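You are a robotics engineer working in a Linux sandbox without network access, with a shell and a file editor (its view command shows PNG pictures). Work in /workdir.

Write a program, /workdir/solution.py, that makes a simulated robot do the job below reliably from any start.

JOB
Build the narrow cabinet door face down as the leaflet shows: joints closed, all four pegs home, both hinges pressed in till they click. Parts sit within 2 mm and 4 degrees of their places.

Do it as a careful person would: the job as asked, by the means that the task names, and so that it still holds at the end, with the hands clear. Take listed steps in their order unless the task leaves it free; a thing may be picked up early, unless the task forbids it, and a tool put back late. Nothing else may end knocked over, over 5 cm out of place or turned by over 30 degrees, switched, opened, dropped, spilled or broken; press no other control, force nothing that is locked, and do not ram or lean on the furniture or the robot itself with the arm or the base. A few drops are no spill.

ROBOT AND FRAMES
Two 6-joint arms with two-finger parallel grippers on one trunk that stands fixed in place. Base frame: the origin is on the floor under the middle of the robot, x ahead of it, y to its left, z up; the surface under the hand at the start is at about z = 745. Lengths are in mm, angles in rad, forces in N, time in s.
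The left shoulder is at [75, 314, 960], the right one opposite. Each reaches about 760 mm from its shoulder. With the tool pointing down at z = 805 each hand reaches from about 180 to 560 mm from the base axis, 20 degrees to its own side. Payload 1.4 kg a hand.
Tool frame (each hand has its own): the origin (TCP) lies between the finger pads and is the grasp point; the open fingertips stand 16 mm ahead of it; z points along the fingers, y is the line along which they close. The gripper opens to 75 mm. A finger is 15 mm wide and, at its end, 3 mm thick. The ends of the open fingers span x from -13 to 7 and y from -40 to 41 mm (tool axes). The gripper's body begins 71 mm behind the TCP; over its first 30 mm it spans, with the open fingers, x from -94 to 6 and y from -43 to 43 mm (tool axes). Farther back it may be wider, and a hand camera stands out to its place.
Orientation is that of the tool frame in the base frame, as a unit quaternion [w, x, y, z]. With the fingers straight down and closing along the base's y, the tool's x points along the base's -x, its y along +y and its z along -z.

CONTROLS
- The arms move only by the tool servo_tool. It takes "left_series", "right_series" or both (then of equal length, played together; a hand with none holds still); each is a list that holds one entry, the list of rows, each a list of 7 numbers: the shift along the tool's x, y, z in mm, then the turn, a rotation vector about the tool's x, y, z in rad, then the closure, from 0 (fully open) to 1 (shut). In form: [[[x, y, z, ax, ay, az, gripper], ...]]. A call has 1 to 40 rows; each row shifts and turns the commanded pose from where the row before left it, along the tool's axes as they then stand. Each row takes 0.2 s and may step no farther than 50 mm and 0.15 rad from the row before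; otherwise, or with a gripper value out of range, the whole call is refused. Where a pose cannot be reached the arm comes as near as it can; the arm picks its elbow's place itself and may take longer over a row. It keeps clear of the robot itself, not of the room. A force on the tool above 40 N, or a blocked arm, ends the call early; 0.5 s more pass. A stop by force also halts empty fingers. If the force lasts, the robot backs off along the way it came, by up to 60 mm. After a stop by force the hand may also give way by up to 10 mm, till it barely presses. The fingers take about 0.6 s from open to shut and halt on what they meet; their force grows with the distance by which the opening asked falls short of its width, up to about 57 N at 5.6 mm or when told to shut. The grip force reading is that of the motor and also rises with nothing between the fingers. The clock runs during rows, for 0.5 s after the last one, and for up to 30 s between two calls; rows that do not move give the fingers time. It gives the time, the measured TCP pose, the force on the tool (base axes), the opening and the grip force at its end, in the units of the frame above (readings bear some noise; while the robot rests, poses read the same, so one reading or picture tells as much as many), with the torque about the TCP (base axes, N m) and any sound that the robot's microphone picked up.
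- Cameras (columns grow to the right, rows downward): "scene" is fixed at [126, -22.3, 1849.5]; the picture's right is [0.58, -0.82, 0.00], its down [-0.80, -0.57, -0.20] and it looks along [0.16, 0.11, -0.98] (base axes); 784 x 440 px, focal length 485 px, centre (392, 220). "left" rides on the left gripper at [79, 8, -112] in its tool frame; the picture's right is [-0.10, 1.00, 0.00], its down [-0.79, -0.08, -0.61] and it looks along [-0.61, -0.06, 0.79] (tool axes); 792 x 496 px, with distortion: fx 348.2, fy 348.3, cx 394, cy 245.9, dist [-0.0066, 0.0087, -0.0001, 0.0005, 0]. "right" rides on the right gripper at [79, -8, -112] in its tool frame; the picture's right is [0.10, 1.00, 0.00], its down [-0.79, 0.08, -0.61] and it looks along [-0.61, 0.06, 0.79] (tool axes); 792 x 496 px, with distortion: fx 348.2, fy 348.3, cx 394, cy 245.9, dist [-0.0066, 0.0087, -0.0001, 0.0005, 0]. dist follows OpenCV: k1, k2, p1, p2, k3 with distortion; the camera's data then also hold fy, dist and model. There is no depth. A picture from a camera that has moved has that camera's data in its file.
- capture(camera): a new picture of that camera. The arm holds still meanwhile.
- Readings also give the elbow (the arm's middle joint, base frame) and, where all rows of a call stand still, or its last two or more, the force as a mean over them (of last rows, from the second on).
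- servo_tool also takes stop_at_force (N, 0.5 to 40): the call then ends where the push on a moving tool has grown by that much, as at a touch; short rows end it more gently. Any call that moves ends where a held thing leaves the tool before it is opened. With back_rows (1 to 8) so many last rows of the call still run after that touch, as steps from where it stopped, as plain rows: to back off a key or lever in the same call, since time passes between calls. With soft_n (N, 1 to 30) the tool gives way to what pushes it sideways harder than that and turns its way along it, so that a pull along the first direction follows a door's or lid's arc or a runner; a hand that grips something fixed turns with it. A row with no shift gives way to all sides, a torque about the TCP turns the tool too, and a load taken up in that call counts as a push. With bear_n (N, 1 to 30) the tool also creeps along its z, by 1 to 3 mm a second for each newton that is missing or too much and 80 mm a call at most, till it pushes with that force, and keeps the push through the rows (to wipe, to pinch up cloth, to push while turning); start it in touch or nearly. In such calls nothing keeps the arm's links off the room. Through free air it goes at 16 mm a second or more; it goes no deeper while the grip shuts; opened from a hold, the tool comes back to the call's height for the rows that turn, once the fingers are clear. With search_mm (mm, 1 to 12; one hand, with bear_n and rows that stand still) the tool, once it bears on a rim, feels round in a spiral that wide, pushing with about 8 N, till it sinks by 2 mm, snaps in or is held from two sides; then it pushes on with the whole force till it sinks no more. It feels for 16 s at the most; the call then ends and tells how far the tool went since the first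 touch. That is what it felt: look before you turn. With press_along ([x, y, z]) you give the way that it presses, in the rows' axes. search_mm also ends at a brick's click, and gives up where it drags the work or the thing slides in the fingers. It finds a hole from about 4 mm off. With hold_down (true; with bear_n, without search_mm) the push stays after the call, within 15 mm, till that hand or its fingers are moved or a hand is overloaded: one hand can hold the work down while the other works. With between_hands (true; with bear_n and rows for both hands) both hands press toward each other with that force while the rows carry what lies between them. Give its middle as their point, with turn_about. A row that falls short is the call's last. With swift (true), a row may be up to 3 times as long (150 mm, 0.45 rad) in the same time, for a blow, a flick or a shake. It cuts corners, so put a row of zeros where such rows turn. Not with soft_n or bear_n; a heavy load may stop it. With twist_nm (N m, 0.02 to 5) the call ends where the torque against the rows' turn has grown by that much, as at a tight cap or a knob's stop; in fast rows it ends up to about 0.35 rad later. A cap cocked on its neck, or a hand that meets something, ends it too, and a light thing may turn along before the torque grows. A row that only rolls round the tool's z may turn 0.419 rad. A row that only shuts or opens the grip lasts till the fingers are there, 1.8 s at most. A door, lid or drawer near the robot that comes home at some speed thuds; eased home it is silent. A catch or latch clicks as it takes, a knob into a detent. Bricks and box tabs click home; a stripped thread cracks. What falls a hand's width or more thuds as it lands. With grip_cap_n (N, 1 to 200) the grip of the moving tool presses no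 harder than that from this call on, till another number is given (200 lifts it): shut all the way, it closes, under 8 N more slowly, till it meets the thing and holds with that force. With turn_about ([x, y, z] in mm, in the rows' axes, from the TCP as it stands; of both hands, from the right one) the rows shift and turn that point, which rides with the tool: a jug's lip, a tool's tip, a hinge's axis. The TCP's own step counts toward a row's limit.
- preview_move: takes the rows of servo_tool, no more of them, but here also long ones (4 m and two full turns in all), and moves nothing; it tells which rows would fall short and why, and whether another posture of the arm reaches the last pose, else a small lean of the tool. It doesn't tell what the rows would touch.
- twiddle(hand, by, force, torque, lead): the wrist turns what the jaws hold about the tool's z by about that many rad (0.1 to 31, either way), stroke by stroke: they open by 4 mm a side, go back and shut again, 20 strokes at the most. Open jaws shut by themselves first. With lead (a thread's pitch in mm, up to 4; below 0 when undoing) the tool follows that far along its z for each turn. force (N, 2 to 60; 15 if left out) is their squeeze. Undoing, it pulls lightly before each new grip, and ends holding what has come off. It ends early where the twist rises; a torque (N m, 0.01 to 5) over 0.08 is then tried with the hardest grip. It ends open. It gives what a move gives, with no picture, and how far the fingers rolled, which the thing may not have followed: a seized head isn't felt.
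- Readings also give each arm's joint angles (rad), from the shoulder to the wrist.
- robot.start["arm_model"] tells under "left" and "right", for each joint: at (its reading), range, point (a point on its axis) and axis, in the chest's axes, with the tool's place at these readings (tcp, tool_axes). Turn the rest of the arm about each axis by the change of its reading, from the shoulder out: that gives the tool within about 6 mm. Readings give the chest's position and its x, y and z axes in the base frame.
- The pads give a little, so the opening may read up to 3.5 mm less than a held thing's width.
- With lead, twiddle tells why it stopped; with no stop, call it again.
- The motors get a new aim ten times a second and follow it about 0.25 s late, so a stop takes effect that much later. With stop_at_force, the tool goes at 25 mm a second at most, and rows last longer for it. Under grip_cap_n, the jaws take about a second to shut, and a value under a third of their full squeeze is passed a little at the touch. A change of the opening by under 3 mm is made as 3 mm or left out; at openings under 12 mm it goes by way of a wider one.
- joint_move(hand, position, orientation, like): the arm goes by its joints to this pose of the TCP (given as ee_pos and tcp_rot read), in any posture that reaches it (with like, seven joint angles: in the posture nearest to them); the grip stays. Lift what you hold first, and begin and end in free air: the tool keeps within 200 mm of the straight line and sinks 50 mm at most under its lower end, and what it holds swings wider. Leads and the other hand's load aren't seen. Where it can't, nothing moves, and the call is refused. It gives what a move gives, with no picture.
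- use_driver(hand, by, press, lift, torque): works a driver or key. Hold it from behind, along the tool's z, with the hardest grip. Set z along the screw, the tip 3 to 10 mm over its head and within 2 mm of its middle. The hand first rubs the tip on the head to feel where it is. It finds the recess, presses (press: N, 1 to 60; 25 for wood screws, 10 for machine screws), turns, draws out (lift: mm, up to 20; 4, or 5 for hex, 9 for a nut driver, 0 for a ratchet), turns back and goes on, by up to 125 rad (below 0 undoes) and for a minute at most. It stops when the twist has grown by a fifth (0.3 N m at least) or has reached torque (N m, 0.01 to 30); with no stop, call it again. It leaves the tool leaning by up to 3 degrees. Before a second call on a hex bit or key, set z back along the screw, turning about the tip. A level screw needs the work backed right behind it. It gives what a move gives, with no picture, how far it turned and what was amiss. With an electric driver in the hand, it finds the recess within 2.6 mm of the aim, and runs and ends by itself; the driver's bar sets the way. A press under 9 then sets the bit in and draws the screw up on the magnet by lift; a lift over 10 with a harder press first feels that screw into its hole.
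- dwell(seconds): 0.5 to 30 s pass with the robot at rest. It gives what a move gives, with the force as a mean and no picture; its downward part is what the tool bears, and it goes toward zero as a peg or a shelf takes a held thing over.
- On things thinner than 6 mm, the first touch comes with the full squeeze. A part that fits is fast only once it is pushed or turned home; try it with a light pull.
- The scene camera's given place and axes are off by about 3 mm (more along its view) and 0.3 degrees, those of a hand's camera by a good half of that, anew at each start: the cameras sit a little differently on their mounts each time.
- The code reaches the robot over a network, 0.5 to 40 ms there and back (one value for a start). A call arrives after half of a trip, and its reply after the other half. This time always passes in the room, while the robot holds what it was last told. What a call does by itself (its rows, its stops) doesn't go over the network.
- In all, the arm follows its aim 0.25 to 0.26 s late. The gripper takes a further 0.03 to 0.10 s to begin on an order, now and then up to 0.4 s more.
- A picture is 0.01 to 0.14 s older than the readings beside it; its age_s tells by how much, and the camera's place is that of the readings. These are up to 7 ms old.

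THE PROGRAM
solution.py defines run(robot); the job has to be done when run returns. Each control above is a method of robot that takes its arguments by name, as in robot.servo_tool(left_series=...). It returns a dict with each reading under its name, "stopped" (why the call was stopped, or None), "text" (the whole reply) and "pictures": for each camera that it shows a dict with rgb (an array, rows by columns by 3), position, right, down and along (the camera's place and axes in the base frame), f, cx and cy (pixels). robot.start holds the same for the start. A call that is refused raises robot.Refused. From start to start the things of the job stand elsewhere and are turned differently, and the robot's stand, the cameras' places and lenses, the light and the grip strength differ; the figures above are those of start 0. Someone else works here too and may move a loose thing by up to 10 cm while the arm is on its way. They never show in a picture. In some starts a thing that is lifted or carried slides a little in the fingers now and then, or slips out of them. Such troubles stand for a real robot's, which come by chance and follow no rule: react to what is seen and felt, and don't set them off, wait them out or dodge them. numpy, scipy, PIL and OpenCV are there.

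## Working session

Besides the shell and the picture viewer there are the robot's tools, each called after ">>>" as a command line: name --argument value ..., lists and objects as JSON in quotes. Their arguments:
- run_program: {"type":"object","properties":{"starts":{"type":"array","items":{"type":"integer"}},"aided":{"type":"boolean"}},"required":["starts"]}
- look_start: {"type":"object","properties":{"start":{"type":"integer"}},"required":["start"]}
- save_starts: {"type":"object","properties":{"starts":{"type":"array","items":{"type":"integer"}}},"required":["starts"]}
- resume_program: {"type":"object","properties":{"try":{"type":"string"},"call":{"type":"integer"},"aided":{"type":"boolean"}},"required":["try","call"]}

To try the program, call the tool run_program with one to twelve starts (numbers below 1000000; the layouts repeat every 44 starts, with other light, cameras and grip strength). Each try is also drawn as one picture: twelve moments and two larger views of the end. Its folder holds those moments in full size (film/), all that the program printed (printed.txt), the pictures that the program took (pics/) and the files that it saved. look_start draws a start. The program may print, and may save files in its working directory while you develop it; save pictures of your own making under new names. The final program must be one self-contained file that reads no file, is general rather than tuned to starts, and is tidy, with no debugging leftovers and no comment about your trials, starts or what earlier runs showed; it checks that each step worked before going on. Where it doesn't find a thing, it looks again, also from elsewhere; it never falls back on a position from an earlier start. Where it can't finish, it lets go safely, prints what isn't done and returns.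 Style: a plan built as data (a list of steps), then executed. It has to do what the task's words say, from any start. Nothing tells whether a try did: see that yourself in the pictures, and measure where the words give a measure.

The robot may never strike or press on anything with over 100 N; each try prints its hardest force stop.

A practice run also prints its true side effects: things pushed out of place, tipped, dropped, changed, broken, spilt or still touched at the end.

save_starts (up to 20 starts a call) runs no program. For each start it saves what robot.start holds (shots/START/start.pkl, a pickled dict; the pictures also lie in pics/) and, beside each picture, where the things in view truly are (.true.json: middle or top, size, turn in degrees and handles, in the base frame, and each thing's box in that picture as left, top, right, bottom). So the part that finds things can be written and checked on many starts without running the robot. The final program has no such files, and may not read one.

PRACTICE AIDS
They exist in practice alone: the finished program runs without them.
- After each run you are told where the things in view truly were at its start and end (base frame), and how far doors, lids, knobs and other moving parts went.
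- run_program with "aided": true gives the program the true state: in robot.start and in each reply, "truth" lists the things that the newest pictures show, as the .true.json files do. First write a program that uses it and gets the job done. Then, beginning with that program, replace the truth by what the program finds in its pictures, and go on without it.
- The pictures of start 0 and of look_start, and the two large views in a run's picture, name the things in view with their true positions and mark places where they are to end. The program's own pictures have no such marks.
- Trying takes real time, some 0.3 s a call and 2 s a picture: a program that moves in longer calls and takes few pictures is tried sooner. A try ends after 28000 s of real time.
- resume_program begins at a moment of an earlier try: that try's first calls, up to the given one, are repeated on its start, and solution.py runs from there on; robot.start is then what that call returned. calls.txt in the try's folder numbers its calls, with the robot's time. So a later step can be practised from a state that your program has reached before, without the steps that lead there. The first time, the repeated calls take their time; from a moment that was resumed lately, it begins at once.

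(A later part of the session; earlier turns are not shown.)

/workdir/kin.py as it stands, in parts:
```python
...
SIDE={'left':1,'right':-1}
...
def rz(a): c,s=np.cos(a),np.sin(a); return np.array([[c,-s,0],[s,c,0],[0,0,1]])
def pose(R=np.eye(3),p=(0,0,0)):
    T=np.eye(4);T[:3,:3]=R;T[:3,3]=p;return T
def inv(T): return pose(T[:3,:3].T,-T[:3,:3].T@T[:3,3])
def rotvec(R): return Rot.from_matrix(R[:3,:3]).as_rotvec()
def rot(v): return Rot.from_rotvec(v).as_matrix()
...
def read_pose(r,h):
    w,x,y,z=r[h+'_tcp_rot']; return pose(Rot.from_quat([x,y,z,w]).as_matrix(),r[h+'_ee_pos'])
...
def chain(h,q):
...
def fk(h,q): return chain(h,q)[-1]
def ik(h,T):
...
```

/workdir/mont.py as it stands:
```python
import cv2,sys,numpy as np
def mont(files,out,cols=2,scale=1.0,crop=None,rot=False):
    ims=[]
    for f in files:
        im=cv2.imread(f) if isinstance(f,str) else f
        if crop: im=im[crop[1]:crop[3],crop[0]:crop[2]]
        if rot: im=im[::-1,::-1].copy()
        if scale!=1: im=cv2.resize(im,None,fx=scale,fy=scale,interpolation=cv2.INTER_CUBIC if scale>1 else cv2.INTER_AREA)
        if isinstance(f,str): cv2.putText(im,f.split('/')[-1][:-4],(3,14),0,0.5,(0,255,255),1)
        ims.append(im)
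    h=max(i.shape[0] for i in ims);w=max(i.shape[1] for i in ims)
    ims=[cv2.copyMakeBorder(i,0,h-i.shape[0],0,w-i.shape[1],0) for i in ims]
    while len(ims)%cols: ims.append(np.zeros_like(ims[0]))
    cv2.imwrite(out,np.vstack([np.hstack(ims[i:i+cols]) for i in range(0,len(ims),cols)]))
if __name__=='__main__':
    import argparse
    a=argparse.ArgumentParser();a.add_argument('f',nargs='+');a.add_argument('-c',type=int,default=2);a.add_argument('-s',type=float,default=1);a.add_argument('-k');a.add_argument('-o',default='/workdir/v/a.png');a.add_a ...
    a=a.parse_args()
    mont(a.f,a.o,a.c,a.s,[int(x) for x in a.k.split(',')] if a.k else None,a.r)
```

View /workdir/v/a.png

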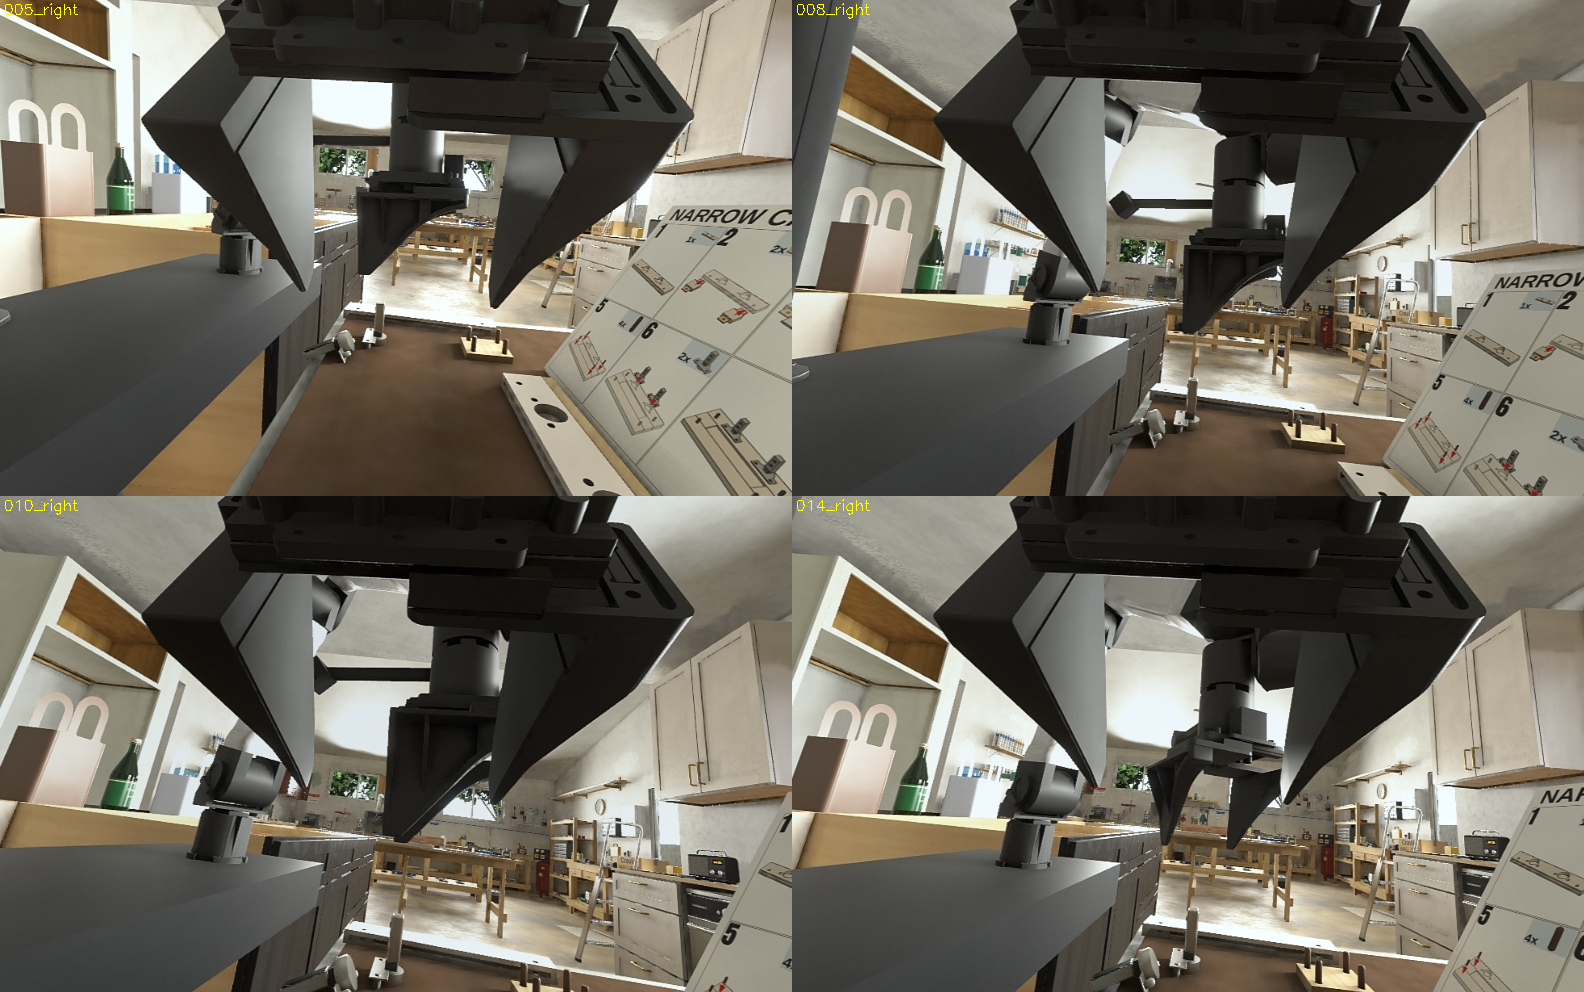

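```bash
cd /workdir; cat > vis.py <<'EOF'
from kin import *
import cv2
from scipy.spatial import ConvexHull

def apply(T,P): return np.asarray(P,float)@T[:3,:3].T+T[:3,3]
def unit(v): return v/(np.linalg.norm(v,axis=-1,keepdims=True)+1e-12)
def twist(x): return pose(rot(x[3:6]),x[:3])
def untwist(T): return np.r_[T[:3,3],rotvec(T)]

class Solid:
    """A convex body: its planes, and its edges with the normals of the two faces that meet there."""
    def __init__(self,corners):
        self.corners=np.array(corners,float)
        hull=ConvexHull(self.corners); eq=hull.equations
        self.planes=np.unique(np.round(eq,5),axis=0)
        self.edges=[]
        for i,(tri,nbs) in enumerate(zip(hull.simplices,hull.neighbors)):
            for k,j in enumerate(nbs):
                if j>i and eq[i,:3]@eq[j,:3]<0.9999:
                    a,b=self.corners[np.delete(tri,k)]
                    self.edges.append((a,b,eq[i,:3],eq[j,:3]))
    def hides(self,eye,P,grow=-0.3):
        n,d=self.planes[:,:3],self.planes[:,3]-grow
        e=n@eye+d; slope=(P-eye)@n.T
        with np.errstate(divide='ignore',invalid='ignore'): t=-e/slope
        enter=np.where(slope<0,t,0).max(1); leave=np.where(slope>=0,t,1).min(1)
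        return np.maximum(enter,0)<np.minimum(leave,1)
def box(x,y,z): return Solid([(a,b,c) for a in x for b in y for c in z])
def drum(x,y,rings,n=20):
    t=np.arange(n)*2*np.pi/n
    return Solid([(x+r*np.cos(a),y+r*np.sin(a),z) for r,z in rings for a in t])

class Shape:
    """Edge samples of a part made of convex solids and of holes drawn on their top faces."""
    def __init__(self,solids,holes=(),lines=(),step=3.0,bright=True):
        self.solids,self.bright=solids,bright
        rows=[];tag=0
        def line(a,b,n1,n2,light,hard):
            a,b=np.array(a,float),np.array(b,float)
            L=np.linalg.norm(b-a); n=max(1,int(round(min(L/step,np.sqrt(L/step)*5))))
            for t in (np.arange(n)+0.5)/n: rows.append(np.r_[a+t*(b-a),(b-a)/L,n1,n2,light,hard,tag])
        for s in solids:
            for a,b,n1,n2 in s.edges:
                line(a,b,n1,n2,(n1-n2)*np.sign(round(n1[2]-n2[2],2)),n1@n2<0.5); tag+=1
        for a,b,n,light in lines:
            line(a,b,n,n,light,2); tag+=1
        for x,y,z,r in holes:
            for a in np.linspace(0,2*np.pi,int(np.clip(r*2.5,12,32)),endpoint=False):
                c,s=np.cos(a),np.sin(a)
                rows.append(np.r_[x+r*c,y+r*s,z,-s,c,0,0,0,1,0,0,1,c,s,0,3,tag])
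            tag+=1
        A=np.array(rows)
        out=A[:,:3]+0.3*unit(A[:,6:9]+A[:,9:12])
        keep=np.ones(len(A),bool)
        for s in solids: keep&=((out@s.planes[:,:3].T+s.planes[:,3]).max(1)>0.12)|(A[:,15]>1)
        A=A[keep]
        self.P,self.tangent,self.n1,self.n2,self.light,self.kind,self.tag=A[:,:3],A[:,3:6],A[:,6:9],A[:,9:12],A[:,12:15],A[:,15],A[:,16]
        self.corners=np.vstack([s.corners for s in solids])
    def seen_from(self,eye):
        v=unit(eye-self.P); a,b=(self.n1*v).sum(1),(self.n2*v).sum(1)
        outline=(a>0)!=(b>0)
        ok=(outline|((a>0)&(b>0)&(self.kind>0)))&((self.kind<2)|(a>0.2))
        sliver=(self.kind==1)&(np.minimum(abs(a),abs(b))<0.06)&(np.maximum(a,b)<0.06)
        idx=np.flatnonzero(ok&~sliver)
        for s in self.solids: idx=idx[~s.hides(eye,self.P[idx])]
        light=np.where(outline[:,None],-(self.n1+self.n2),self.light)
        return idx,light[idx],outline[idx]

FINGER=np.array([(7,0,16),(7,3,16),(-7,0,16),(-7,3,16),(7,9,-12),(7,27,-56),(7,27,-72),(7,0,-72),(-62,0,-45),(-62,14,-45),(-62,0,-72),(-62,27,-72)],float)
PALM=box((-94,7),(-48,48),(-104,-64))

class View:
    """A hand camera's picture with its place on the tool."""
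    def __init__(self,picture,tool,opening):
        self.rgb=picture['rgb']; self.tool=tool; self.opening=opening
        self.f=np.array([picture['f'],picture.get('fy',picture['f'])]); self.c=np.array([picture['cx'],picture['cy']])
        self.dist=np.array(picture.get('dist',np.zeros(5)))
        U,_,V=np.linalg.svd(np.c_[picture['right'],picture['down'],picture['along']])
        self.cam=pose(U@V,picture['position'])
        self.image=cv2.GaussianBlur(self.rgb.astype(np.float32),(0,0),0.8)
        self.grey=self.image@np.float32([0.3,0.3,0.4])
        self.blockers=[]
        if tool is not None:
            self.blockers=[(tool,PALM)]+[(tool,Solid((FINGER+(0,opening/2,0))*(1,s,1))) for s in (1,-1)]
    def project(self,P):
        C=apply(inv(self.cam),P); z=np.maximum(C[...,2],1); x,y=C[...,0]/z,C[...,1]/z
        r=np.minimum(x*x+y*y,2.5); k1,k2,p1,p2,k3=self.dist
        g=1+r*(k1+r*(k2+r*k3))
        return np.stack([x*g+2*p1*x*y+p2*(r+2*x*x),y*g+p1*(r+2*y*y)+2*p2*x*y],-1)*self.f+self.c
    def rays(self,uv):
        K=np.array([[self.f[0],0,self.c[0]],[0,self.f[1],self.c[1]],[0,0,1]])
        xy=cv2.undistortPoints(np.array(uv,float).reshape(-1,1,2),K,self.dist)[:,0]
        return np.c_[xy,np.ones(len(xy))]@self.cam[:3,:3].T
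    def on_plane(self,uv,z):
        d=self.rays(uv); return self.cam[:3,3]+d*((z-self.cam[2,3])/np.minimum(d[:,2],-1e-3))[:,None]
    def inside(self,uv,margin=4):
        h,w=self.grey.shape
        return (uv[...,0]>margin)&(uv[...,0]<w-1-margin)&(uv[...,1]>margin)&(uv[...,1]<h-1-margin)
    def clear(self,P,others=()):
        ok=self.inside(self.project(P))&(apply(inv(self.cam),P)[:,2]>15)
        for T,s in list(self.blockers)+list(others):
            ok&=~s.hides(apply(inv(T),self.cam[:3,3]),apply(inv(T),P),1.5)
        return ok
    def sample(self,uv,image=None):
        uv=np.float32(uv)
        return cv2.remap(self.grey if image is None else image,uv[...,0],uv[...,1],cv2.INTER_LINEAR,borderMode=cv2.BORDER_REPLICATE)

def contour(view,shape,T,others=()):
    idx,light,outline=shape.seen_from(apply(inv(T),view.cam[:3,3]))
    P=apply(T,shape.P[idx]); ok=view.clear(P,others)
    idx,light,outline,P=idx[ok],light[ok],outline[ok],P[ok]
    uv=view.project(P)
    t=view.project(P+0.2*shape.tangent[idx]@T[:3,:3].T)-uv
    n=unit(t[:,::-1]*(1,-1))
    side=((view.project(P+0.2*light@T[:3,:3].T)-uv)*n).sum(1)
    n=n*np.where(side<0,-1,1)[:,None]
    signed=(abs(side)>1e-4)&(shape.bright|(shape.kind[idx]==3))
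    return idx,uv,n,signed,outline

def find_edges(view,uv,n,signed,reach):
    s=np.arange(-reach-1.5,reach+1.6,0.5)
    prof=view.sample(uv[:,None]+s[None,:,None]*n[:,None])
    g=(prof[:,4:]-prof[:,:-4])/np.sqrt((prof[:,4:]+prof[:,:-4])/200+0.15); s=s[2:-2]
    g=np.where(signed[:,None],np.maximum(g,-0.25*g),abs(g))
    mid=g[:,1:-1]; peak=(mid>=g[:,:-2])&(mid>g[:,2:])
    score=np.where(peak,mid/(mid+25)*np.exp(-0.5*(s[1:-1]/(0.8*reach))**2),0)
    k=score.argmax(1)+1; i=np.arange(len(uv))
    a,b,c=g[i,k-1],g[i,k],g[i,k+1]
    off=s[k]+0.25*np.clip((a-c)/np.minimum(a-2*b+c,-1e-6),-2,2)
    return off,np.where(score.max(1)>0,np.clip((b-4)/16,0,1),0)

class Fit:
    def __init__(self,T,score,count,cov,spread=0): self.T,self.score,self.count,self.cov,self.spread=T,score,count,cov,spread

def refine(view,shape,T,prior=None,sigma=(30,30,30,.15,.15,.3),others=(),reaches=(7,5,3,2,2)):
    prior=T if prior is None else prior
    info=np.diag(np.r_[1/np.array(sigma,float)**2,1/0.25**2]); swell=0.
    for reach in reaches:
        idx,uv,n,signed,outline=contour(view,shape,T,others)
        if len(idx)<12: return Fit(T,0,len(idx),np.linalg.inv(info)[:6,:6])
        off,strength=find_edges(view,uv,n,signed,reach)
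        target=uv+off[:,None]*n; P=shape.P[idx]
        for _ in range(3):
            W=apply(T,P); uv=view.project(W)
            d=np.stack([((view.project(W+0.1*T[:3,k])-uv)*n).sum(1)*10 for k in range(3)],1)
            J=np.c_[d,np.cross(P,d),-1.0*signed]
            r=((target-uv)*n).sum(1)+swell*signed
            w=strength/(1+(r/(0.22*reach))**2)**2
            H=J.T@(J*w[:,None])+info
            x=np.linalg.solve(H,J.T@(w*r)-info@np.r_[untwist(inv(prior)@T),swell])
            T=T@twist(x); swell+=x[6]
    r=r-J@x
    good=strength*np.exp(-0.5*(r/0.9)**2)
    fit=Fit(T,good.mean(),len(idx),np.linalg.inv(H)[:6,:6],np.sqrt((w*r*r).sum()/(w.sum()+1e-9)))
    fit.idx,fit.r,fit.w,fit.uv,fit.n,fit.swell,fit.d=idx,r,w,uv,n,swell,d
    return fit

def gradient_field(view):
    if not hasattr(view,'field'):
        g=cv2.GaussianBlur(view.grey,(0,0),1.5)
        G=np.stack([cv2.Sobel(g,cv2.CV_32F,1,0),cv2.Sobel(g,cv2.CV_32F,0,1)],-1)/8
        view.field=G/(np.linalg.norm(G,axis=2,keepdims=True)+3)
    return view.field

def slide(view,shape,T,reach,others=(),turns=(0,),keep=3):
    """Poses near T, shifted across the picture and turned about the vertical, whose edges match best."""
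    G=gradient_field(view); h,w=G.shape[:2]
    s=np.arange(-reach,reach+1,2); found=[]
    for turn in turns:
        A=pose(rz(turn)@T[:3,:3],T[:3,3])
        idx,uv,n,signed,_=contour(view,shape,A,others)
        if len(idx)<12: continue
        pick=np.unique(np.linspace(0,len(idx)-1,160).astype(int)); u=np.round(uv[pick]).astype(int); n=np.float32(n[pick])
        g=G[np.clip(u[:,1,None,None]+s[:,None],0,h-1),np.clip(u[:,0,None,None]+s,0,w-1)]
        m=g[...,0]*n[:,0,None,None]+g[...,1]*n[:,1,None,None]
        m=np.where(signed[pick,None,None],np.maximum(m,0),abs(m))
        S=(m**2).mean(0)
        ys,xs=np.nonzero(S>=cv2.dilate(S,np.ones((5,5))))
        mid=apply(A,shape.P[idx].mean(0)); eye=view.cam[:3,3]; u0=view.project(mid)
        for k in np.argsort(-S[ys,xs])[:keep]:
            a,b=unit(view.rays([u0,u0+(s[xs[k]],s[ys[k]])]))
            found.append((S[ys[k],xs[k]],pose(A[:3,:3],A[:3,3]+(b-a)*np.linalg.norm(mid-eye))))
    return [T for _,T in sorted(found,key=lambda f:-f[0])[:keep]]

def locate(view,shape,T,reach=30,sigma=(30,30,30,.1,.1,.3),others=(),turns=(-.06,0,.06),keep=3):
    fits=[refine(view,shape,A,T,sigma,others) for A in slide(view,shape,T,reach,others,turns,keep)]
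    return max(fits,key=lambda f:f.score) if fits else Fit(T,0,0,np.eye(6)*1e4)
EOF
cat > shapes.py <<'EOF'
from vis import *
def stile(bored):
    holes=[(-10,y,19,4.2) for y in (-124,124)]
    if bored: holes+=[(4,y,19,17.7) for y in (-62,62)]+[(-5.5,y+d,19,4.2) for y in (-62,62) for d in (-24,24)]
    lines=[((-26,-141,13),(-26,141,13),(-1,0,0),(0,0,1))]
    return Shape([box((-26,26),(-150,150),(0,19))],holes,lines)
BORED=stile(True); PLAIN=stile(False)
EOF
cat > dev.py <<'EOF'
from shapes import *
import pickle
from mont import mont
np.set_printoptions(precision=2,suppress=True,linewidth=190)
def load(run):
    L=pickle.load(open(f'/workdir/runs/{run}/log.pkl','rb')); out=[]
    for e in L:
        if 'pic' in e:
            h=e['h']; v=View(e['pic'],read_pose(e['r'],h),e['r'][h+'_opening']); v.e=e; v.h=h; out.append(v)
    return out
def truth_pose(t):
    R=rz(np.radians(t['yaw']+90)); return pose(R,(t['centre'][0],t['centre'][1],754))
def draw(view,items,scale=1,crop=None,gamma=0.8):
    im=(255*(view.rgb[:,:,::-1]/255.)**gamma).astype(np.uint8)
    x0=y0=0
    if crop is not None:
        x0,y0,x1,y1=[int(c) for c in crop]; im=cv2.copyMakeBorder(im,300,300,300,300,0)[y0+300:y1+300,x0+300:x1+300]
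    im=cv2.resize(im,None,fx=scale,fy=scale,interpolation=cv2.INTER_CUBIC)
    for shape,T,col in items:
        idx,uv,n,sg,ol=contour(view,shape,T)
        for u in (uv-(x0,y0)+0.5)*scale-0.5: cv2.circle(im,(int(u[0]*16),int(u[1]*16)),12,col,-1,cv2.LINE_AA,4)
    return im
def ortho(view,T,z,x,y,res):
    X,Y=np.meshgrid(np.arange(x[1],x[0],-1/res),np.arange(y[1],y[0],-1/res),indexing='ij')
    P=apply(T,np.stack([X,Y,X*0+z],-1).reshape(-1,3))
    im=view.sample(view.project(P).reshape(X.shape+(2,)),view.rgb.astype(np.float32))
    return im,view.clear(P).reshape(X.shape)
EOF
cat > an3.py <<'EOF'
from dev import *
import time
V=load('006_start12'); out=[];acc=0;cnt=0
for i,v in enumerate(V):
    t=[t for t in v.e['truth'] if t['name']=='bored stile']
    if not t: continue
    T0=truth_pose(t[0]); t0=time.time()
    f=locate(v,BORED,T0,50)
    print(i,v.h,'%.2f'%f.score,f.count,'%.2f'%f.spread,untwist(inv(T0)@f.T)*[1,1,1,57.3,57.3,57.3],'%.2f'%(time.time()-t0))
    if i in (0,5,17,20): out.append(draw(v,[(BORED,T0,(0,0,255)),(BORED,f.T,(0,255,0))]))
    if f.score>0.4:
        im,m=ortho(v,f.T,19,(-35,50),(-165,165),4.5); acc=acc+im*m[...,None];cnt=cnt+m[...,None]
mont(out,'v/b.png',2)
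a=cv2.imread('v/b.png'); o=(acc/np.maximum(cnt,1))[:,:,::-1].astype(np.uint8)
mont([a,o],'v/a.png',1)
im=cv2.imread('v/a.png');cv2.imwrite('v/a.png',im[:992+o.shape[0]])
EOF
python3 an3.py
```

```text
0 right 0.19 283 0.29 [34.68 10.31 19.99  1.63 -4.04 -2.19] 0.07
1 right 0.13 336 0.28 [18.95 23.13 20.32  0.05 -1.08 -3.08] 0.07
2 right 0.13 319 0.31 [ 15.51 -14.8   14.06  -0.24  -1.47  -4.63] 0.07
3 right 0.32 315 0.19 [25.36  2.12 15.65 -0.75 -3.01 -4.19] 0.07
4 right 0.83 294 0.15 [ 9.02 48.4  23.49  5.16 -7.55 -2.2 ] 0.07
5 right 0.20 375 0.34 [24.02 18.78 16.07  2.17 -4.84 -3.39] 0.07
6 right 0.20 369 0.34 [16.94 16.47 17.69  1.09 -3.92 -4.03] 0.07
7 right 0.14 351 0.32 [ 18.54 -13.94  13.68   2.36  -0.3   -1.36] 0.06
8 right 0.05 322 0.21 [ 28.76 -28.55   5.31  -2.71   0.16  -3.5 ] 0.07
9 right 0.14 357 0.32 [16.82 17.43 18.12 -0.99 -3.97 -4.17] 0.06
10 right 0.16 356 0.29 [ 28.49 -21.19  14.19   1.06  -2.58  -3.58] 0.06
11 right 0.17 348 0.30 [  6.09 -20.78   6.57  -0.26  -2.69  -5.38] 0.06
12 right 0.13 290 0.31 [24.85  9.82 23.16 -0.35 -1.03 -0.23] 0.06
13 right 0.12 342 0.32 [12.95 -0.29 12.83 -1.61 -2.31 -5.18] 0.07
14 right 0.26 322 0.32 [18.28  6.47 24.9  -0.83 -2.62 -5.79] 0.07
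15 right 0.18 369 0.33 [ 24.69 -17.31  12.95   1.82  -2.94  -2.97] 0.07
16 left 0.81 298 0.20 [-4.46 -8.91  6.   -2.73 -0.82  2.26] 0.07
17 left 0.78 333 0.19 [-0.5  -5.43  6.03 -1.26 -0.73  2.87] 0.07
18 left 0.85 282 0.15 [ 2.62 -2.33 10.06 -1.69 -0.81  2.47] 0.06
19 left 0.80 322 0.16 [-0.77 -6.84  7.36 -1.82 -0.8   2.46] 0.06
20 left 0.83 376 0.17 [ 0.38 -7.88  4.7  -1.36 -1.62  2.63] 0.07
21 left 0.77 359 0.22 [-0.43 -8.74  8.24 -2.4  -1.37  2.54] 0.07
22 left 0.81 203 0.17 [ 1.58 -1.84  7.16 -1.19 -0.93  2.51] 0.06
23 left 0.84 331 0.17 [-2.01 -7.71  7.41 -2.54 -0.83  2.81] 0.06
24 left 0.85 376 0.16 [ 4.2  -6.71  7.3  -1.74 -1.39  2.97] 0.07
25 left 0.89 380 0.19 [-3.9  -9.19  2.61 -2.17 -1.21  2.89] 0.06
26 left 0.82 346 0.17 [ 4.62 -7.5   7.69 -1.61 -1.6   2.55] 0.06
27 left 0.82 363 0.17 [ 1.86 -7.27  8.94 -1.92 -1.44  2.33] 0.07
28 left 0.87 380 0.17 [ -0.31 -10.01   5.26  -1.77  -1.42   2.7 ] 0.07
29 left 0.78 217 0.22 [-0.89 -5.48  5.89 -1.65 -1.07  2.47] 0.06
30 left 0.83 366 0.18 [-0.7  -7.26  7.41 -1.66 -1.28  2.67] 0.07
31 left 0.86 332 0.17 [ -4.34 -10.28   7.31  -3.14  -0.75   2.44] 0.07
```

View /workdir/v/a.png

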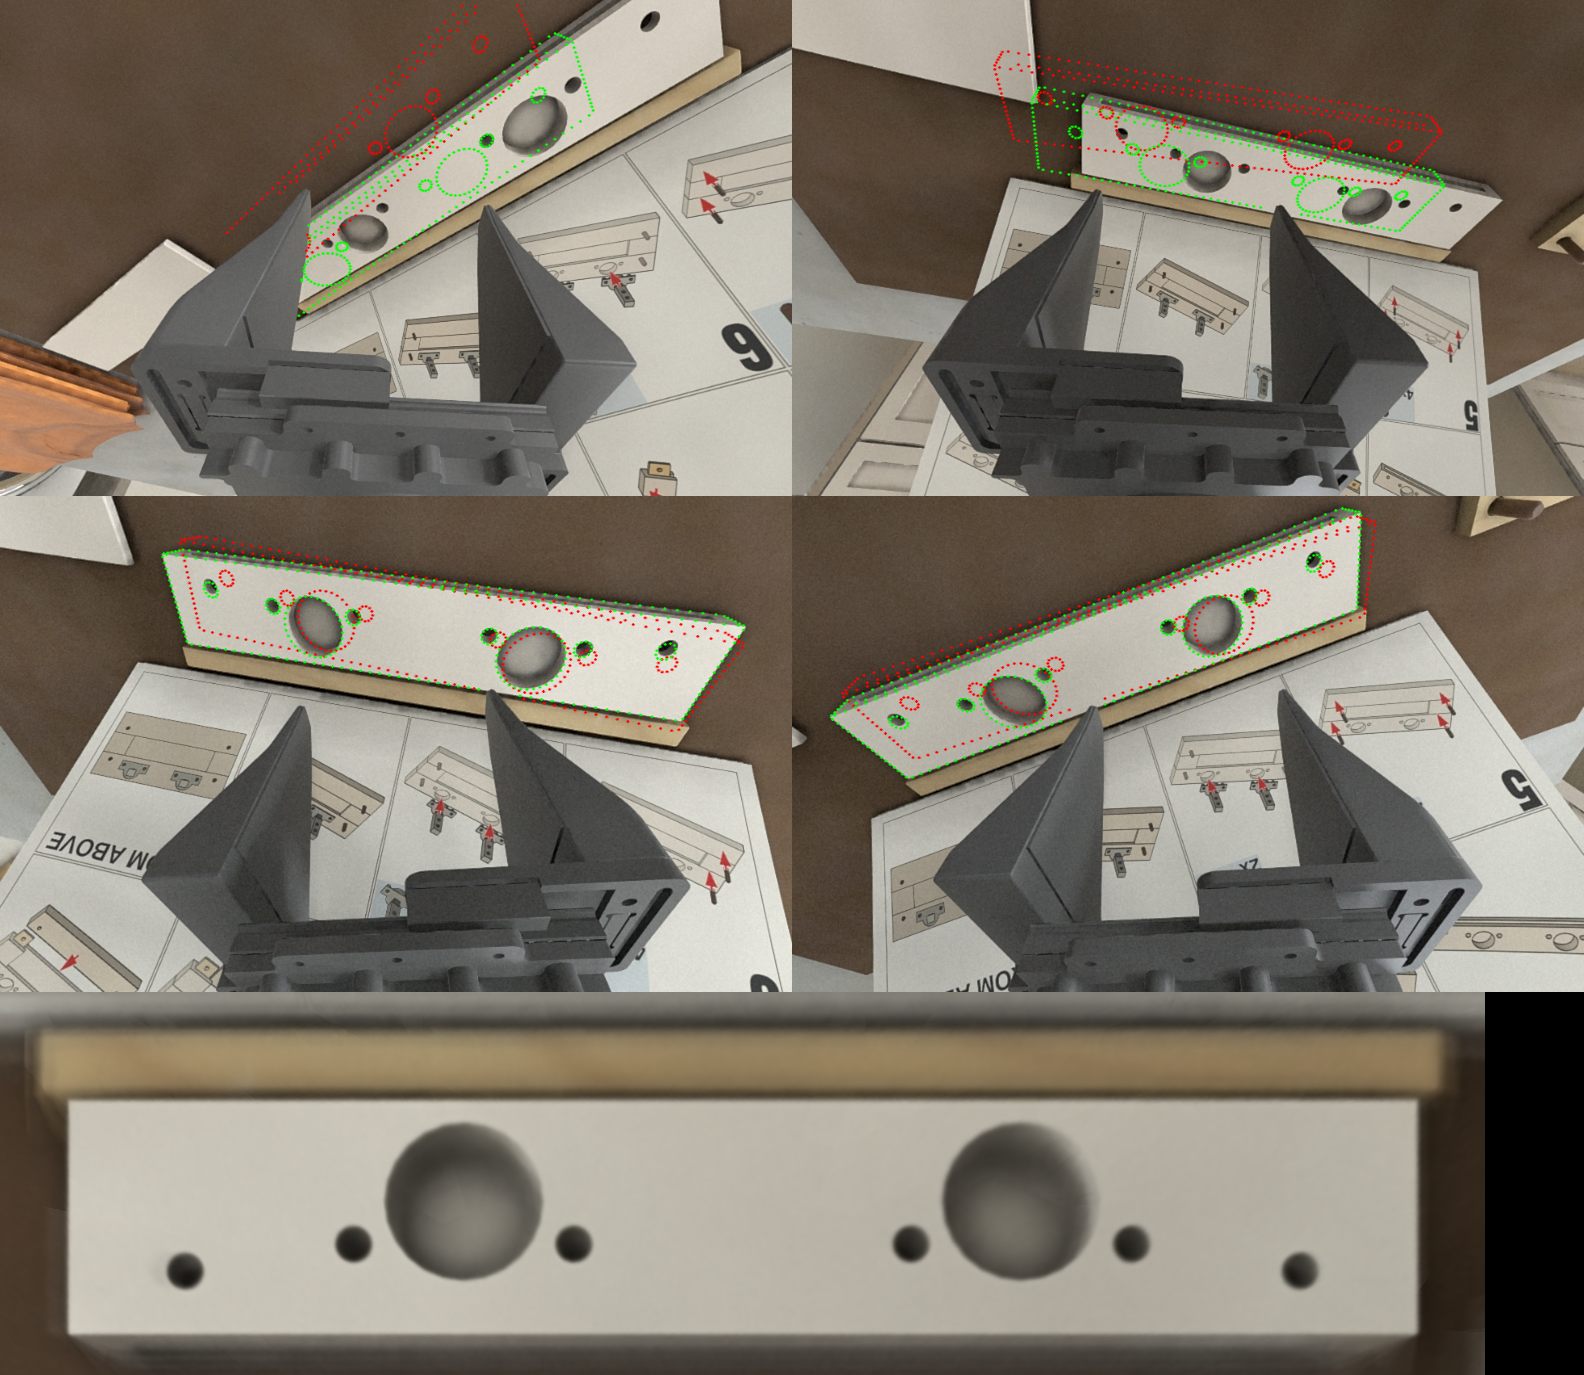

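```bash
cd /workdir; cat > shapes.py <<'EOF'
from vis import *
def stile(bored):
    holes=[(-12,y,19,4.15) for y in (-124,124)]
    if bored: holes+=[(3.5,y,19,17.6) for y in (-62,62)]+[(-6,y+d,19,4.15) for y in (-62,62) for d in (-24.5,24.5)]
    lines=[((-26,-141,13),(-26,141,13),(-1,0,0),(0,0,1))]
    return Shape([box((-26,26),(-150,150),(0,19))],holes,lines)
BORED=stile(True); PLAIN=stile(False)
EOF
cat > an4.py <<'EOF'
from dev import *
from scipy.optimize import least_squares
D={}
for s in (0,12,27):
    V=load(f'006_start{s}')
    for i,v in enumerate(V):
        t=[t for t in v.e['truth'] if t['name']=='bored stile']
        if not t: continue
        T0=truth_pose(t[0]); f=locate(v,BORED,T0,100,turns=(-.12,-.06,0,.06,.12),keep=6)
        if f.score<0.6: 
            f2=refine(v,BORED,f.T,reaches=(12,8,5,3,2,2))
            if f2.score>f.score: f=f2
        if f.score>0.6:
            f=refine(v,BORED,f.T,sigma=(100,)*3+(1,)*3,reaches=(3,2,2))
            D.setdefault((s,v.h),[]).append(dict(q=ik(v.h,v.tool),cmd=ik(v.h,v.e['cmd']),seen=inv(v.tool)@f.T,T0=T0,cov=f.cov))
        else: print('miss',s,i,f.score)
pickle.dump(D,open('v/D.pkl','wb'))
for k,E in D.items():
    print(k,len(E))
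    for e in E[:9]:
        qt=ik(k[1],e['T0']@inv(e['seen']))
        print('  q',e['q'],'lag',np.round((e['q']-e['cmd'])*1000),'true-read',np.round((qt-e['q'])*1000))
EOF
python3 an4.py
```

```text
miss 12 0 0.41659917665874535
miss 12 2 0.37996623895336884
miss 12 3 0.5551306604077841
miss 12 8 0.14510212464865113
miss 12 12 0.2945284111873982
miss 12 13 0.5327313788321969
(0, 'right') 16
  q [0.7  1.03 0.68 1.15 0.06 1.47] lag [  7. -26.  12.   1. -12. -16.] true-read [  7. -58. 119. -90.  -2.   7.]
  q [0.73 0.99 0.82 1.08 0.21 1.  ] lag [ -8.  43. -25.  26. -16.  17.] true-read [ -0. -40.  90. -80.  -8.   9.]
  q [0.8  0.71 1.33 0.65 0.22 0.25] lag [ -9.  38. -21.  22.   1.  18.] true-read [  5. -17.  43. -55.  -4.  10.]
  q [0.73 0.69 1.24 0.9  0.18 0.26] lag [  5.  35.  10. -11.   8. -17.] true-read [ 12. -23.  52. -62.  -3.  10.]
  q [0.64 0.86 0.92 1.08 0.1  0.55] lag [  6. -26.  19. -18.  11. -17.] true-read [  9. -46.  93. -85.  -1.   7.]
  q [ 0.62  0.92  0.93  0.94 -0.02  0.46] lag [  8. -29.  14.   7.  13.  12.] true-read [  7. -41.  84. -79.  -1.   9.]
  q [0.88 0.73 1.12 1.   0.34 0.66] lag [ -4.  29.  -1. -27. -20. -19.] true-read [  8. -20.  51. -59.  -5.  11.]
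  q [ 0.69  0.85  0.99  0.92 -0.01  0.53] lag [  2. -24.  32.   7.  15.  14.] true-read [  7. -35.  74. -73.   1.  10.]
  q [0.66 1.04 0.61 1.25 0.13 0.76] lag [ 12. -24.   5. -13.  -8. -12.] true-read [   7.  -78.  160. -120.   -7.    7.]
(0, 'left') 16
  q [ 0.33  0.92  1.03  1.01 -0.31 -0.39] lag [ -6. -31.  33. -18.  12.   3.] true-read [  -2.  -74.  153. -150.  -23.  -22.]
  q [0.68 0.6  1.37 0.88 0.2  0.24] lag [  1.  30.   2. -10. -14. -17.] true-read [   7.  -53.   93. -101.  -23.  -26.]
  q [0.46 0.78 0.97 1.26 0.09 0.85] lag [  4. -20.  13.  -6.  12. -13.] true-read [   4.  -91.  166. -138.  -23.  -28.]
  q [0.44 0.91 0.73 1.4  0.07 0.91] lag [  7. -30.   7. -19.  11. -13.] true-read [   7. -119.  232. -176.  -15.  -24.]
  q [0.5  0.77 1.26 0.9  0.12 0.28] lag [ -4.  33.  -4.  10. -10.  15.] true-read [  -2.  -60.  112. -113.  -25.  -25.]
  q [ 0.44  1.05  0.82  1.04 -0.22 -0.17] lag [  7. -28.  13. -11.  14.  12.] true-read [   2.  -94.  190. -164.  -18.  -26.]
  q [ 0.51  1.05  0.77  1.17 -0.01  0.45] lag [ -2.  27.  16. -13.  -6. -13.] true-read [  -8. -103.  219. -178.  -38.  -36.]
  q [0.83 0.41 1.7  0.66 0.36 0.31] lag [ -0.  17.  20.   9. -15.  12.] true-read [ 10. -40.  62. -75. -21. -18.]
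  q [0.72 0.61 1.28 0.99 0.35 0.77] lag [  4. -26.  26. -14.   9. -13.] true-read [  11.  -59.  102. -102.  -21.  -21.]
(12, 'right') 10
  q [0.88 1.   0.8  1.11 0.25 1.15] lag [ -4.  18.  11.  -3. -14.  22.] true-read [ -71.  119. -181.  233.  -39.  -94.]
  q [0.87 0.71 1.18 0.97 0.21 0.44] lag [ -3.  32. -21.  15. -13.  20.] true-read [ -80.   91. -141.  195.  -47. -102.]
  q [0.78 0.83 0.97 1.08 0.14 0.69] lag [  7. -23.  20. -15.  13. -18.] true-read [ -63.  127. -196.  243.  -33.  -96.]
  q [0.77 0.88 1.   0.91 0.03 0.6 ] lag [ 12. -30.  10.  11.  21.  21.] true-read [ -64.  128. -203.  260.  -40.  -91.]
  q [1.03 0.81 0.97 1.13 0.39 0.82] lag [ -1.  27.   5. -11. -17. -15.] true-read [ -80.   81.  -98.  177.  -43. -112.]
  q [0.82 0.91 0.94 0.93 0.01 0.63] lag [ -4.  44. -36.  27. -13. -17.] true-read [ -72.  121. -179.  247.  -48.  -97.]
  q [0.8  1.   0.71 1.24 0.15 0.89] lag [  9. -31.  41. -23. -14. -12.] true-read [ -71.   91. -120.  204.  -54. -114.]
  q [1.01 1.04 0.66 1.28 0.43 0.71] lag [  3.  40. -42.  33. -15.  27.] true-read [ -76.   98. -167.  200.  -39. -107.]
  q [0.74 0.66 1.38 0.74 0.04 0.47] lag [  7.  32. -17.  20.  19.  17.] true-read [ -69.  105. -139.  219.  -45.  -94.]
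(12, 'left') 16
  q [0.59 0.47 1.83 0.37 0.06 0.28] lag [ -1. -16.  11.  20. -16.  -8.] true-read [ -7.  34. -30.  25.  10. -58.]
  q [ 0.34  0.84  1.16  1.07 -0.21  0.57] lag [  2. -28.  22. -11.  16. -13.] true-read [  2.  44. -58.  41.  15. -50.]
  q [ 0.34  0.28  1.93  0.59 -0.12 -0.27] lag [  3.  26. -11.  11. -13.  15.] true-read [  6.  29. -12.   5.  11. -44.]
  q [ 0.41  0.49  1.68  0.66 -0.09 -0.  ] lag [ -8. -20.  27. -18. -15. -12.] true-read [ -2.  30. -25.  20.  12. -51.]
  q [0.48 0.84 1.12 1.17 0.2  0.33] lag [ -7. -21.  15.  -6. -19. -19.] true-read [ -6.  37. -45.  31.  11. -52.]
  q [0.48 0.47 1.91 0.36 0.17 0.73] lag [ -7.  28.  -7.  12.   5. -12.] true-read [ -9.  35. -33.  26.   7. -60.]
  q [ 0.26  0.66  1.49  0.83 -0.32 -0.46] lag [  0. -23.  19.  -9.  14.  11.] true-read [  6.  37. -43.  34.  10. -42.]
  q [0.65 0.32 1.75 0.74 0.19 0.23] lag [ -0.  20. -12. -16. -20. -13.] true-read [ -2.  25.  -6.   2.  13. -59.]
  q [0.4  0.47 1.48 1.06 0.08 0.79] lag [  5. -23.  22. -14.  14. -15.] true-read [  2.  28. -23.  19.  16. -51.]
(27, 'right') 16
  q [0.69 0.92 0.7  1.38 0.24 0.31] lag [ -6. -29.  36. -29. -16.   9.] true-read [ -1. -32.  70. -61. -15.  -0.]
  q [ 0.52  0.62  1.61  0.53  0.22 -0.06] lag [ -1.  30. -10.  16.  12.   6.] true-read [  1.  -9.  21. -33. -16.  -6.]
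  q [0.48 0.83 1.24 0.81 0.24 0.52] lag [  7. -29.  28. -23. -15. -11.] true-read [ -2. -17.  34. -44. -20. -10.]
  q [0.38 0.65 1.38 0.86 0.03 0.88] lag [  3.  29. -23.  -8.  14. -13.] true-read [ -3. -17.  32. -42. -14. -10.]
  q [ 0.46  0.82  1.21  0.86 -0.04  1.11] lag [ -5. -30.  36.   3.  15.  -8.] true-read [ -9. -20.  39. -44. -12. -12.]
  q [0.69 0.54 1.49 0.88 0.43 1.3 ] lag [ -1.  31. -25. -12. -19. -15.] true-read [ -2. -17.  34. -41. -13.  -9.]
  q [0.7  0.84 1.18 0.79 0.4  0.59] lag [ -7. -28.  26.  12.  13.  10.] true-read [ -6. -14.  32. -39. -14.  -9.]
  q [0.53 0.57 1.71 0.38 0.1  0.  ] lag [ -2.  31. -20.  20.  12.   9.] true-read [  1. -11.  22. -32. -15.  -8.]
  q [0.41 0.64 1.42 0.81 0.13 0.9 ] lag [  3. -13.   5.  -8.  -1. -13.] true-read [ -3. -20.  35. -44. -16. -11.]
(27, 'left') 16
  q [0.63 0.61 1.29 0.94 0.11 0.67] lag [ -4. -27.  35. -13. -14. -14.] true-read [  3. -25.  26.  -1.   7.  11.]
  q [0.7  1.03 0.71 1.28 0.37 1.39] lag [-10. -31.  36. -25. -18. -14.] true-read [ -1.  -1. -11.  20.  -0.  10.]
  q [0.7  0.92 1.03 0.87 0.2  0.8 ] lag [-6. 33. -3. 10. 12. 12.] true-read [ -2. -15.  21.   4.   5.   9.]
  q [ 0.57  0.7   1.32  0.77 -0.05  0.1 ] lag [ 5. 31. -9. 13. 18. 12.] true-read [  4. -20.  23.   3.   9.  10.]
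  q [0.73 0.67 1.36 0.82 0.34 1.12] lag [ -6.  -1.  32. -22. -22. -16.] true-read [  2. -13.  12.  10.   2.  11.]
  q [0.63 0.98 0.82 1.02 0.05 0.73] lag [  5. -30.  22. -16.  17.   9.] true-read [  3. -23.  29.  -2.   7.   8.]
  q [0.64 0.86 1.25 0.62 0.09 0.27] lag [-10.  37. -10.  13. -16.  14.] true-read [ -3. -18.  25.   2.  -0.   9.]
  q [0.64 1.04 0.63 1.17 0.02 0.53] lag [-10. -25.  24. -24.  14. -17.] true-read [ -3. -28.  40.  -9.   7.   5.]
  q [ 0.72  0.87  1.11  0.72 -0.02 -0.06] lag [ -9.  40. -13.  19.  17.  15.] true-read [ -4. -21.  32.  -1.   7.   9.]
```

```bash
cd /workdir; cat > an5.py <<'EOF'
from dev import *
from scipy.optimize import least_squares
D=pickle.load(open('v/D.pkl','rb'))
def model(h,e,x,use):
    q=e['q'].copy(); 
    q=q+x[0:6]*use[0]
    lag=np.clip((e['q']-e['cmd'])/[.008,.028,.02,.017,.016,.016],-1,1)
    q=q+x[6:12]*lag*use[1]
    L=chain(h,e['q']); r=np.hypot(*(L[4][:2,3]-L[0][:2,3])); r3=np.hypot(*(L[2][:2,3]-L[0][:2,3]))
    q[1]+=x[12]*(r-350)/300*use[2]; q[2]+=x[13]*(r-r3-200)/300*use[2]
    T=fk(h,q)
    S=pose(p=(60,300*SIDE[h],960))
    return S@twist(x[14:20]*use[3]*[300,300,300,1,1,1])@inv(S)@T@twist(x[20:26]*use[4]*[300,300,300,1,1,1])
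for k,E in D.items():
    h=k[1]
    if k[0]==0 and h=='right': E=E[:11]
    print(k)
    for e in E[:4]:
        Tt=e['T0']@inv(e['seen']); Tr=fk(h,e['q']); print('     dp',Tt[:3,3]-Tr[:3,3],'dr',np.degrees(rotvec(Tt@inv(Tr))),'tool',np.degrees(rotvec(inv(Tr)@Tt)))
    for use in ((1,0,0,0,0),(0,0,0,0,1),(1,0,0,0,1),(1,0,0,1,0),(1,0,0,1,1),(1,1,0,1,1),(1,1,1,1,1)):
        def res(x): return np.r_[np.concatenate([untwist(inv(e['T0'])@model(h,e,x,use)@e['seen'])*[1,1,1,200,200,200] for e in E]),x*10]
        s=least_squares(res,np.zeros(26)); r=s.fun[:-26].reshape(-1,6)
        print('  ',use,'rms',r.std(0)*[1,1,1,.286,.286,.286],np.round(s.x*1000).astype(int) if use in((1,0,0,0,1),(1,1,1,1,1),(0,0,0,0,1)) else '')
EOF
python3 an5.py
```

```text
(0, 'right')
     dp [-2.93  2.96 -0.42] dr [ 1.26 -1.15  0.03] tool [-1.7   0.04  0.14]
     dp [-0.    1.8  -2.53] dr [ 1.62 -0.97 -0.4 ] tool [-1.63 -0.52  0.89]
     dp [-1.09  4.24 -1.32] dr [ 1.64 -0.97 -0.09] tool [-0.77 -1.6   0.68]
     dp [-2.42  6.51 -2.36] dr [ 1.58 -1.23  0.19] tool [-0.88 -1.79  0.29]
   (1, 0, 0, 0, 0) rms [1.5  1.91 1.03 0.13 0.22 0.18] 
   (0, 0, 0, 0, 1) rms [2.44 1.2  1.23 0.43 0.55 0.37] [  0   0   0   0   0   0   0   0   0   0   0   0   0   0   0   0   0   0   0   0   5  14   5 -22 -23   7]
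   (1, 0, 0, 0, 1) rms [0.93 1.31 0.91 0.31 0.22 0.23] [  2  -9  24 -34 -16   3   0   0   0   0   0   0   0   0   0   0   0   0   0   0   4  -1   0   1 -17   3]
   (1, 0, 0, 1, 0) rms [0.72 1.17 0.34 0.16 0.17 0.2 ] 
   (1, 0, 0, 1, 1) rms [0.62 0.97 0.34 0.13 0.13 0.2 ] 
   (1, 1, 0, 1, 1) rms [0.4  0.35 0.26 0.07 0.06 0.07] 
   (1, 1, 1, 1, 1) rms [0.39 0.33 0.27 0.06 0.05 0.07] [ -5  -3 -13 -12 -24   0   3   1   0   1   4   2  10   7 -34   1 -24  -7 -15  -5  -8   4   6  -3  -7   0]
(0, 'left')
     dp [ 0.71 -2.06 -3.17] dr [-2.4  -3.89 -1.33] tool [-0.33 -4.08  2.43]
     dp [-2.68 -5.27 -0.51] dr [-2.64 -2.01 -2.21] tool [ 2.22 -3.08  1.21]
     dp [-4.7  -2.98 -1.66] dr [-2.49 -2.72 -2.  ] tool [ 3.62 -1.47  1.54]
     dp [-5.14 -3.06 -4.42] dr [-2.09 -2.85 -1.84] tool [ 3.37 -1.51  1.51]
   (1, 0, 0, 0, 0) rms [2.96 3.46 3.68 0.55 1.38 0.25] 
   (0, 0, 0, 0, 1) rms [4.94 3.4  3.75 0.95 1.86 0.5 ] [  0   0   0   0   0   0   0   0   0   0   0   0   0   0   0   0   0   0   0   0   9  -6   4  42 -34  22]
   (1, 0, 0, 0, 1) rms [1.76 2.38 2.79 0.63 1.47 0.29] [ 13   1  27 -65 -21 -10   0   0   0   0   0   0   0   0   0   0   0   0   0   0  11  28 -22   7 -16   6]
   (1, 0, 0, 1, 0) rms [1.15 1.33 2.28 0.55 1.35 0.25] 
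   (1, 0, 0, 1, 1) rms [0.72 0.97 2.25 0.53 1.35 0.25] 
   (1, 1, 0, 1, 1) rms [1.16 1.2  2.17 0.53 1.21 0.15] 
   (1, 1, 1, 1, 1) rms [1.25 1.24 2.19 0.53 1.19 0.14] [ -5  -1 -10 -40 -27 -18   5   2   2   6   8   2  18 -36 -57   7 -10  -4 -10   5   2   9  22  -2   6  17]
(12, 'right')
     dp [  3.12 -44.25 -14.81] dr [-7.27  8.42  1.51] tool [ 8.6   6.18 -3.72]
     dp [ 11.06 -37.01  -5.9 ] dr [-6.    7.38  1.64] tool [ 1.84  8.99 -2.98]
     dp [  1.54 -37.44  -9.53] dr [-6.5   8.4   2.09] tool [ 5.14  9.   -3.13]
     dp [  1.02 -38.68 -12.66] dr [-6.49  8.48  2.  ] tool [ 4.49  9.72 -1.83]
   (1, 0, 0, 0, 0) rms [4.77 2.58 3.45 0.64 0.7  0.31] 
   (0, 0, 0, 0, 1) rms [7.93 6.06 3.23 1.8  1.04 1.18] [   0    0    0    0    0    0    0    0    0    0    0    0    0    0    0    0    0    0    0    0   12 -137   31   83  155  -59]
   (1, 0, 0, 0, 1) rms [3.8  2.13 3.07 0.65 0.52 0.36] [-31  30 -20 136 -33 -34   0   0   0   0   0   0   0   0   0   0   0   0   0   0 -51 -42  15  13  24 -28]
   (1, 0, 0, 1, 0) rms [3.65 2.5  3.26 0.56 0.45 0.3 ] 
   (1, 0, 0, 1, 1) rms [3.4  1.9  2.91 0.52 0.37 0.31] 
   (1, 1, 0, 1, 1) rms [2.41 2.42 2.27 0.36 0.36 0.19] 
   (1, 1, 1, 1, 1) rms [2.38 2.39 2.32 0.34 0.36 0.18] [  5 114  -8  90 -19 -11   7   5  10   1   6   5  -4  55  93 -56 100  35  -8   5 -12 -27  10   5   1  -7]
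(12, 'left')
     dp [ 3.94  5.95 -7.25] dr [ 2.68  0.48 -2.31] tool [-1.14  1.45  3.05]
     dp [ 1.64  2.75 -5.84] dr [ 1.28  0.58 -2.87] tool [-1.51  0.89  2.67]
     dp [ 1.36  1.21 -7.04] dr [ 1.67  0.45 -2.5 ] tool [-0.12  1.39  2.7 ]
     dp [ 2.76  4.43 -5.82] dr [ 1.84  0.47 -2.47] tool [-0.68  1.41  2.69]
   (1, 0, 0, 0, 0) rms [1.22 2.09 1.78 0.14 0.22 0.19] 
   (0, 0, 0, 0, 1) rms [3.01 1.56 1.58 0.44 0.65 0.29] [  0   0   0   0   0   0   0   0   0   0   0   0   0   0   0   0   0   0   0   0  -2  16  20 -18  17  51]
   (1, 0, 0, 0, 1) rms [0.75 1.44 1.3  0.19 0.23 0.19] [ -3   8  -4  19  13 -26   0   0   0   0   0   0   0   0   0   0   0   0   0   0 -11  -2  14   1   3  27]
   (1, 0, 0, 1, 0) rms [0.57 1.29 0.64 0.15 0.15 0.17] 
   (1, 0, 0, 1, 1) rms [0.45 0.91 0.58 0.13 0.18 0.16] 
   (1, 1, 0, 1, 1) rms [0.48 0.72 0.31 0.1  0.16 0.1 ] 
   (1, 1, 1, 1, 1) rms [0.45 0.66 0.23 0.1  0.15 0.09] [  3  -4  15  24   9 -22   3   2   1   2   2   2  15  17  31  -6 -21   1 -17  -3  -4   4   4   3   1  21]
(27, 'right')
     dp [ 0.35  2.78 -3.4 ] dr [ 1.5  -0.47  0.09] tool [-1.21 -0.94  0.35]
     dp [ 0.14  3.33 -0.98] dr [ 1.18 -0.58  0.72] tool [-0.87 -1.21 -0.16]
     dp [ 0.91  2.64 -0.42] dr [ 1.45 -0.8   0.76] tool [-1.66 -0.72 -0.15]
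     dp [1.28 1.34 0.2 ] dr [ 1.13 -1.19  0.6 ] tool [-1.65 -0.4  -0.38]
   (1, 0, 0, 0, 0) rms [0.97 1.58 1.1  0.15 0.14 0.16] 
   (0, 0, 0, 0, 1) rms [1.83 1.32 1.45 0.31 0.55 0.25] [  0   0   0   0   0   0   0   0   0   0   0   0   0   0   0   0   0   0   0   0  -4   5   2 -22 -14  -2]
   (1, 0, 0, 0, 1) rms [0.78 1.23 0.94 0.18 0.13 0.18] [ -5  -7  16 -24 -20  -4   0   0   0   0   0   0   0   0   0   0   0   0   0   0  -1   1   0  -2  -9  -5]
   (1, 0, 0, 1, 0) rms [0.69 1.51 0.52 0.16 0.15 0.16] 
   (1, 0, 0, 1, 1) rms [0.54 1.1  0.4  0.14 0.09 0.17] 
   (1, 1, 0, 1, 1) rms [0.34 0.57 0.19 0.06 0.07 0.08] 
   (1, 1, 1, 1, 1) rms [0.35 0.54 0.19 0.06 0.05 0.07] [ -4   0   2 -16 -30  -4   4   2   1   1   1   1  10  -9 -16  -1 -21  -8 -14  -4 -10   3  -8  -3  -3  -5]
(27, 'left')
     dp [-4.47  2.82  3.23] dr [ 0.15 -0.16  0.56] tool [-0.3  -0.23 -0.47]
     dp [-1.19  1.52  3.2 ] dr [0.09 0.24 0.57] tool [-0.42  0.09 -0.45]
     dp [-2.65  4.02  1.43] dr [0.37 0.25 0.67] tool [-0.61  0.14 -0.5 ]
     dp [-5.24  2.18  2.31] dr [0.41 0.15 0.46] tool [-0.44  0.3  -0.36]
   (1, 0, 0, 0, 0) rms [1.1  1.86 1.05 0.15 0.2  0.21] 
   (0, 0, 0, 0, 1) rms [1.97 1.66 0.82 0.14 0.2  0.22] [  0   0   0   0   0   0   0   0   0   0   0   0   0   0   0   0   0   0   0   0  10   6 -13  -5   2  -7]
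   (1, 0, 0, 0, 1) rms [0.87 1.41 0.76 0.18 0.19 0.21] [ -4  -1  18  -8   2   2   0   0   0   0   0   0   0   0   0   0   0   0   0   0   2  -4 -24   1  -3  -2]
   (1, 0, 0, 1, 0) rms [1.01 1.81 0.75 0.13 0.19 0.21] 
   (1, 0, 0, 1, 1) rms [0.89 1.3  0.74 0.17 0.19 0.21] 
   (1, 1, 0, 1, 1) rms [0.32 0.37 0.2  0.08 0.13 0.07] 
   (1, 1, 1, 1, 1) rms [0.28 0.33 0.17 0.09 0.12 0.07] [ -2  -8   6   0  -5   2   4   2   1   1   2   2   6  23  -3   1  -9   3  -3   2   1  -3 -20  -3  -2  -2]
```

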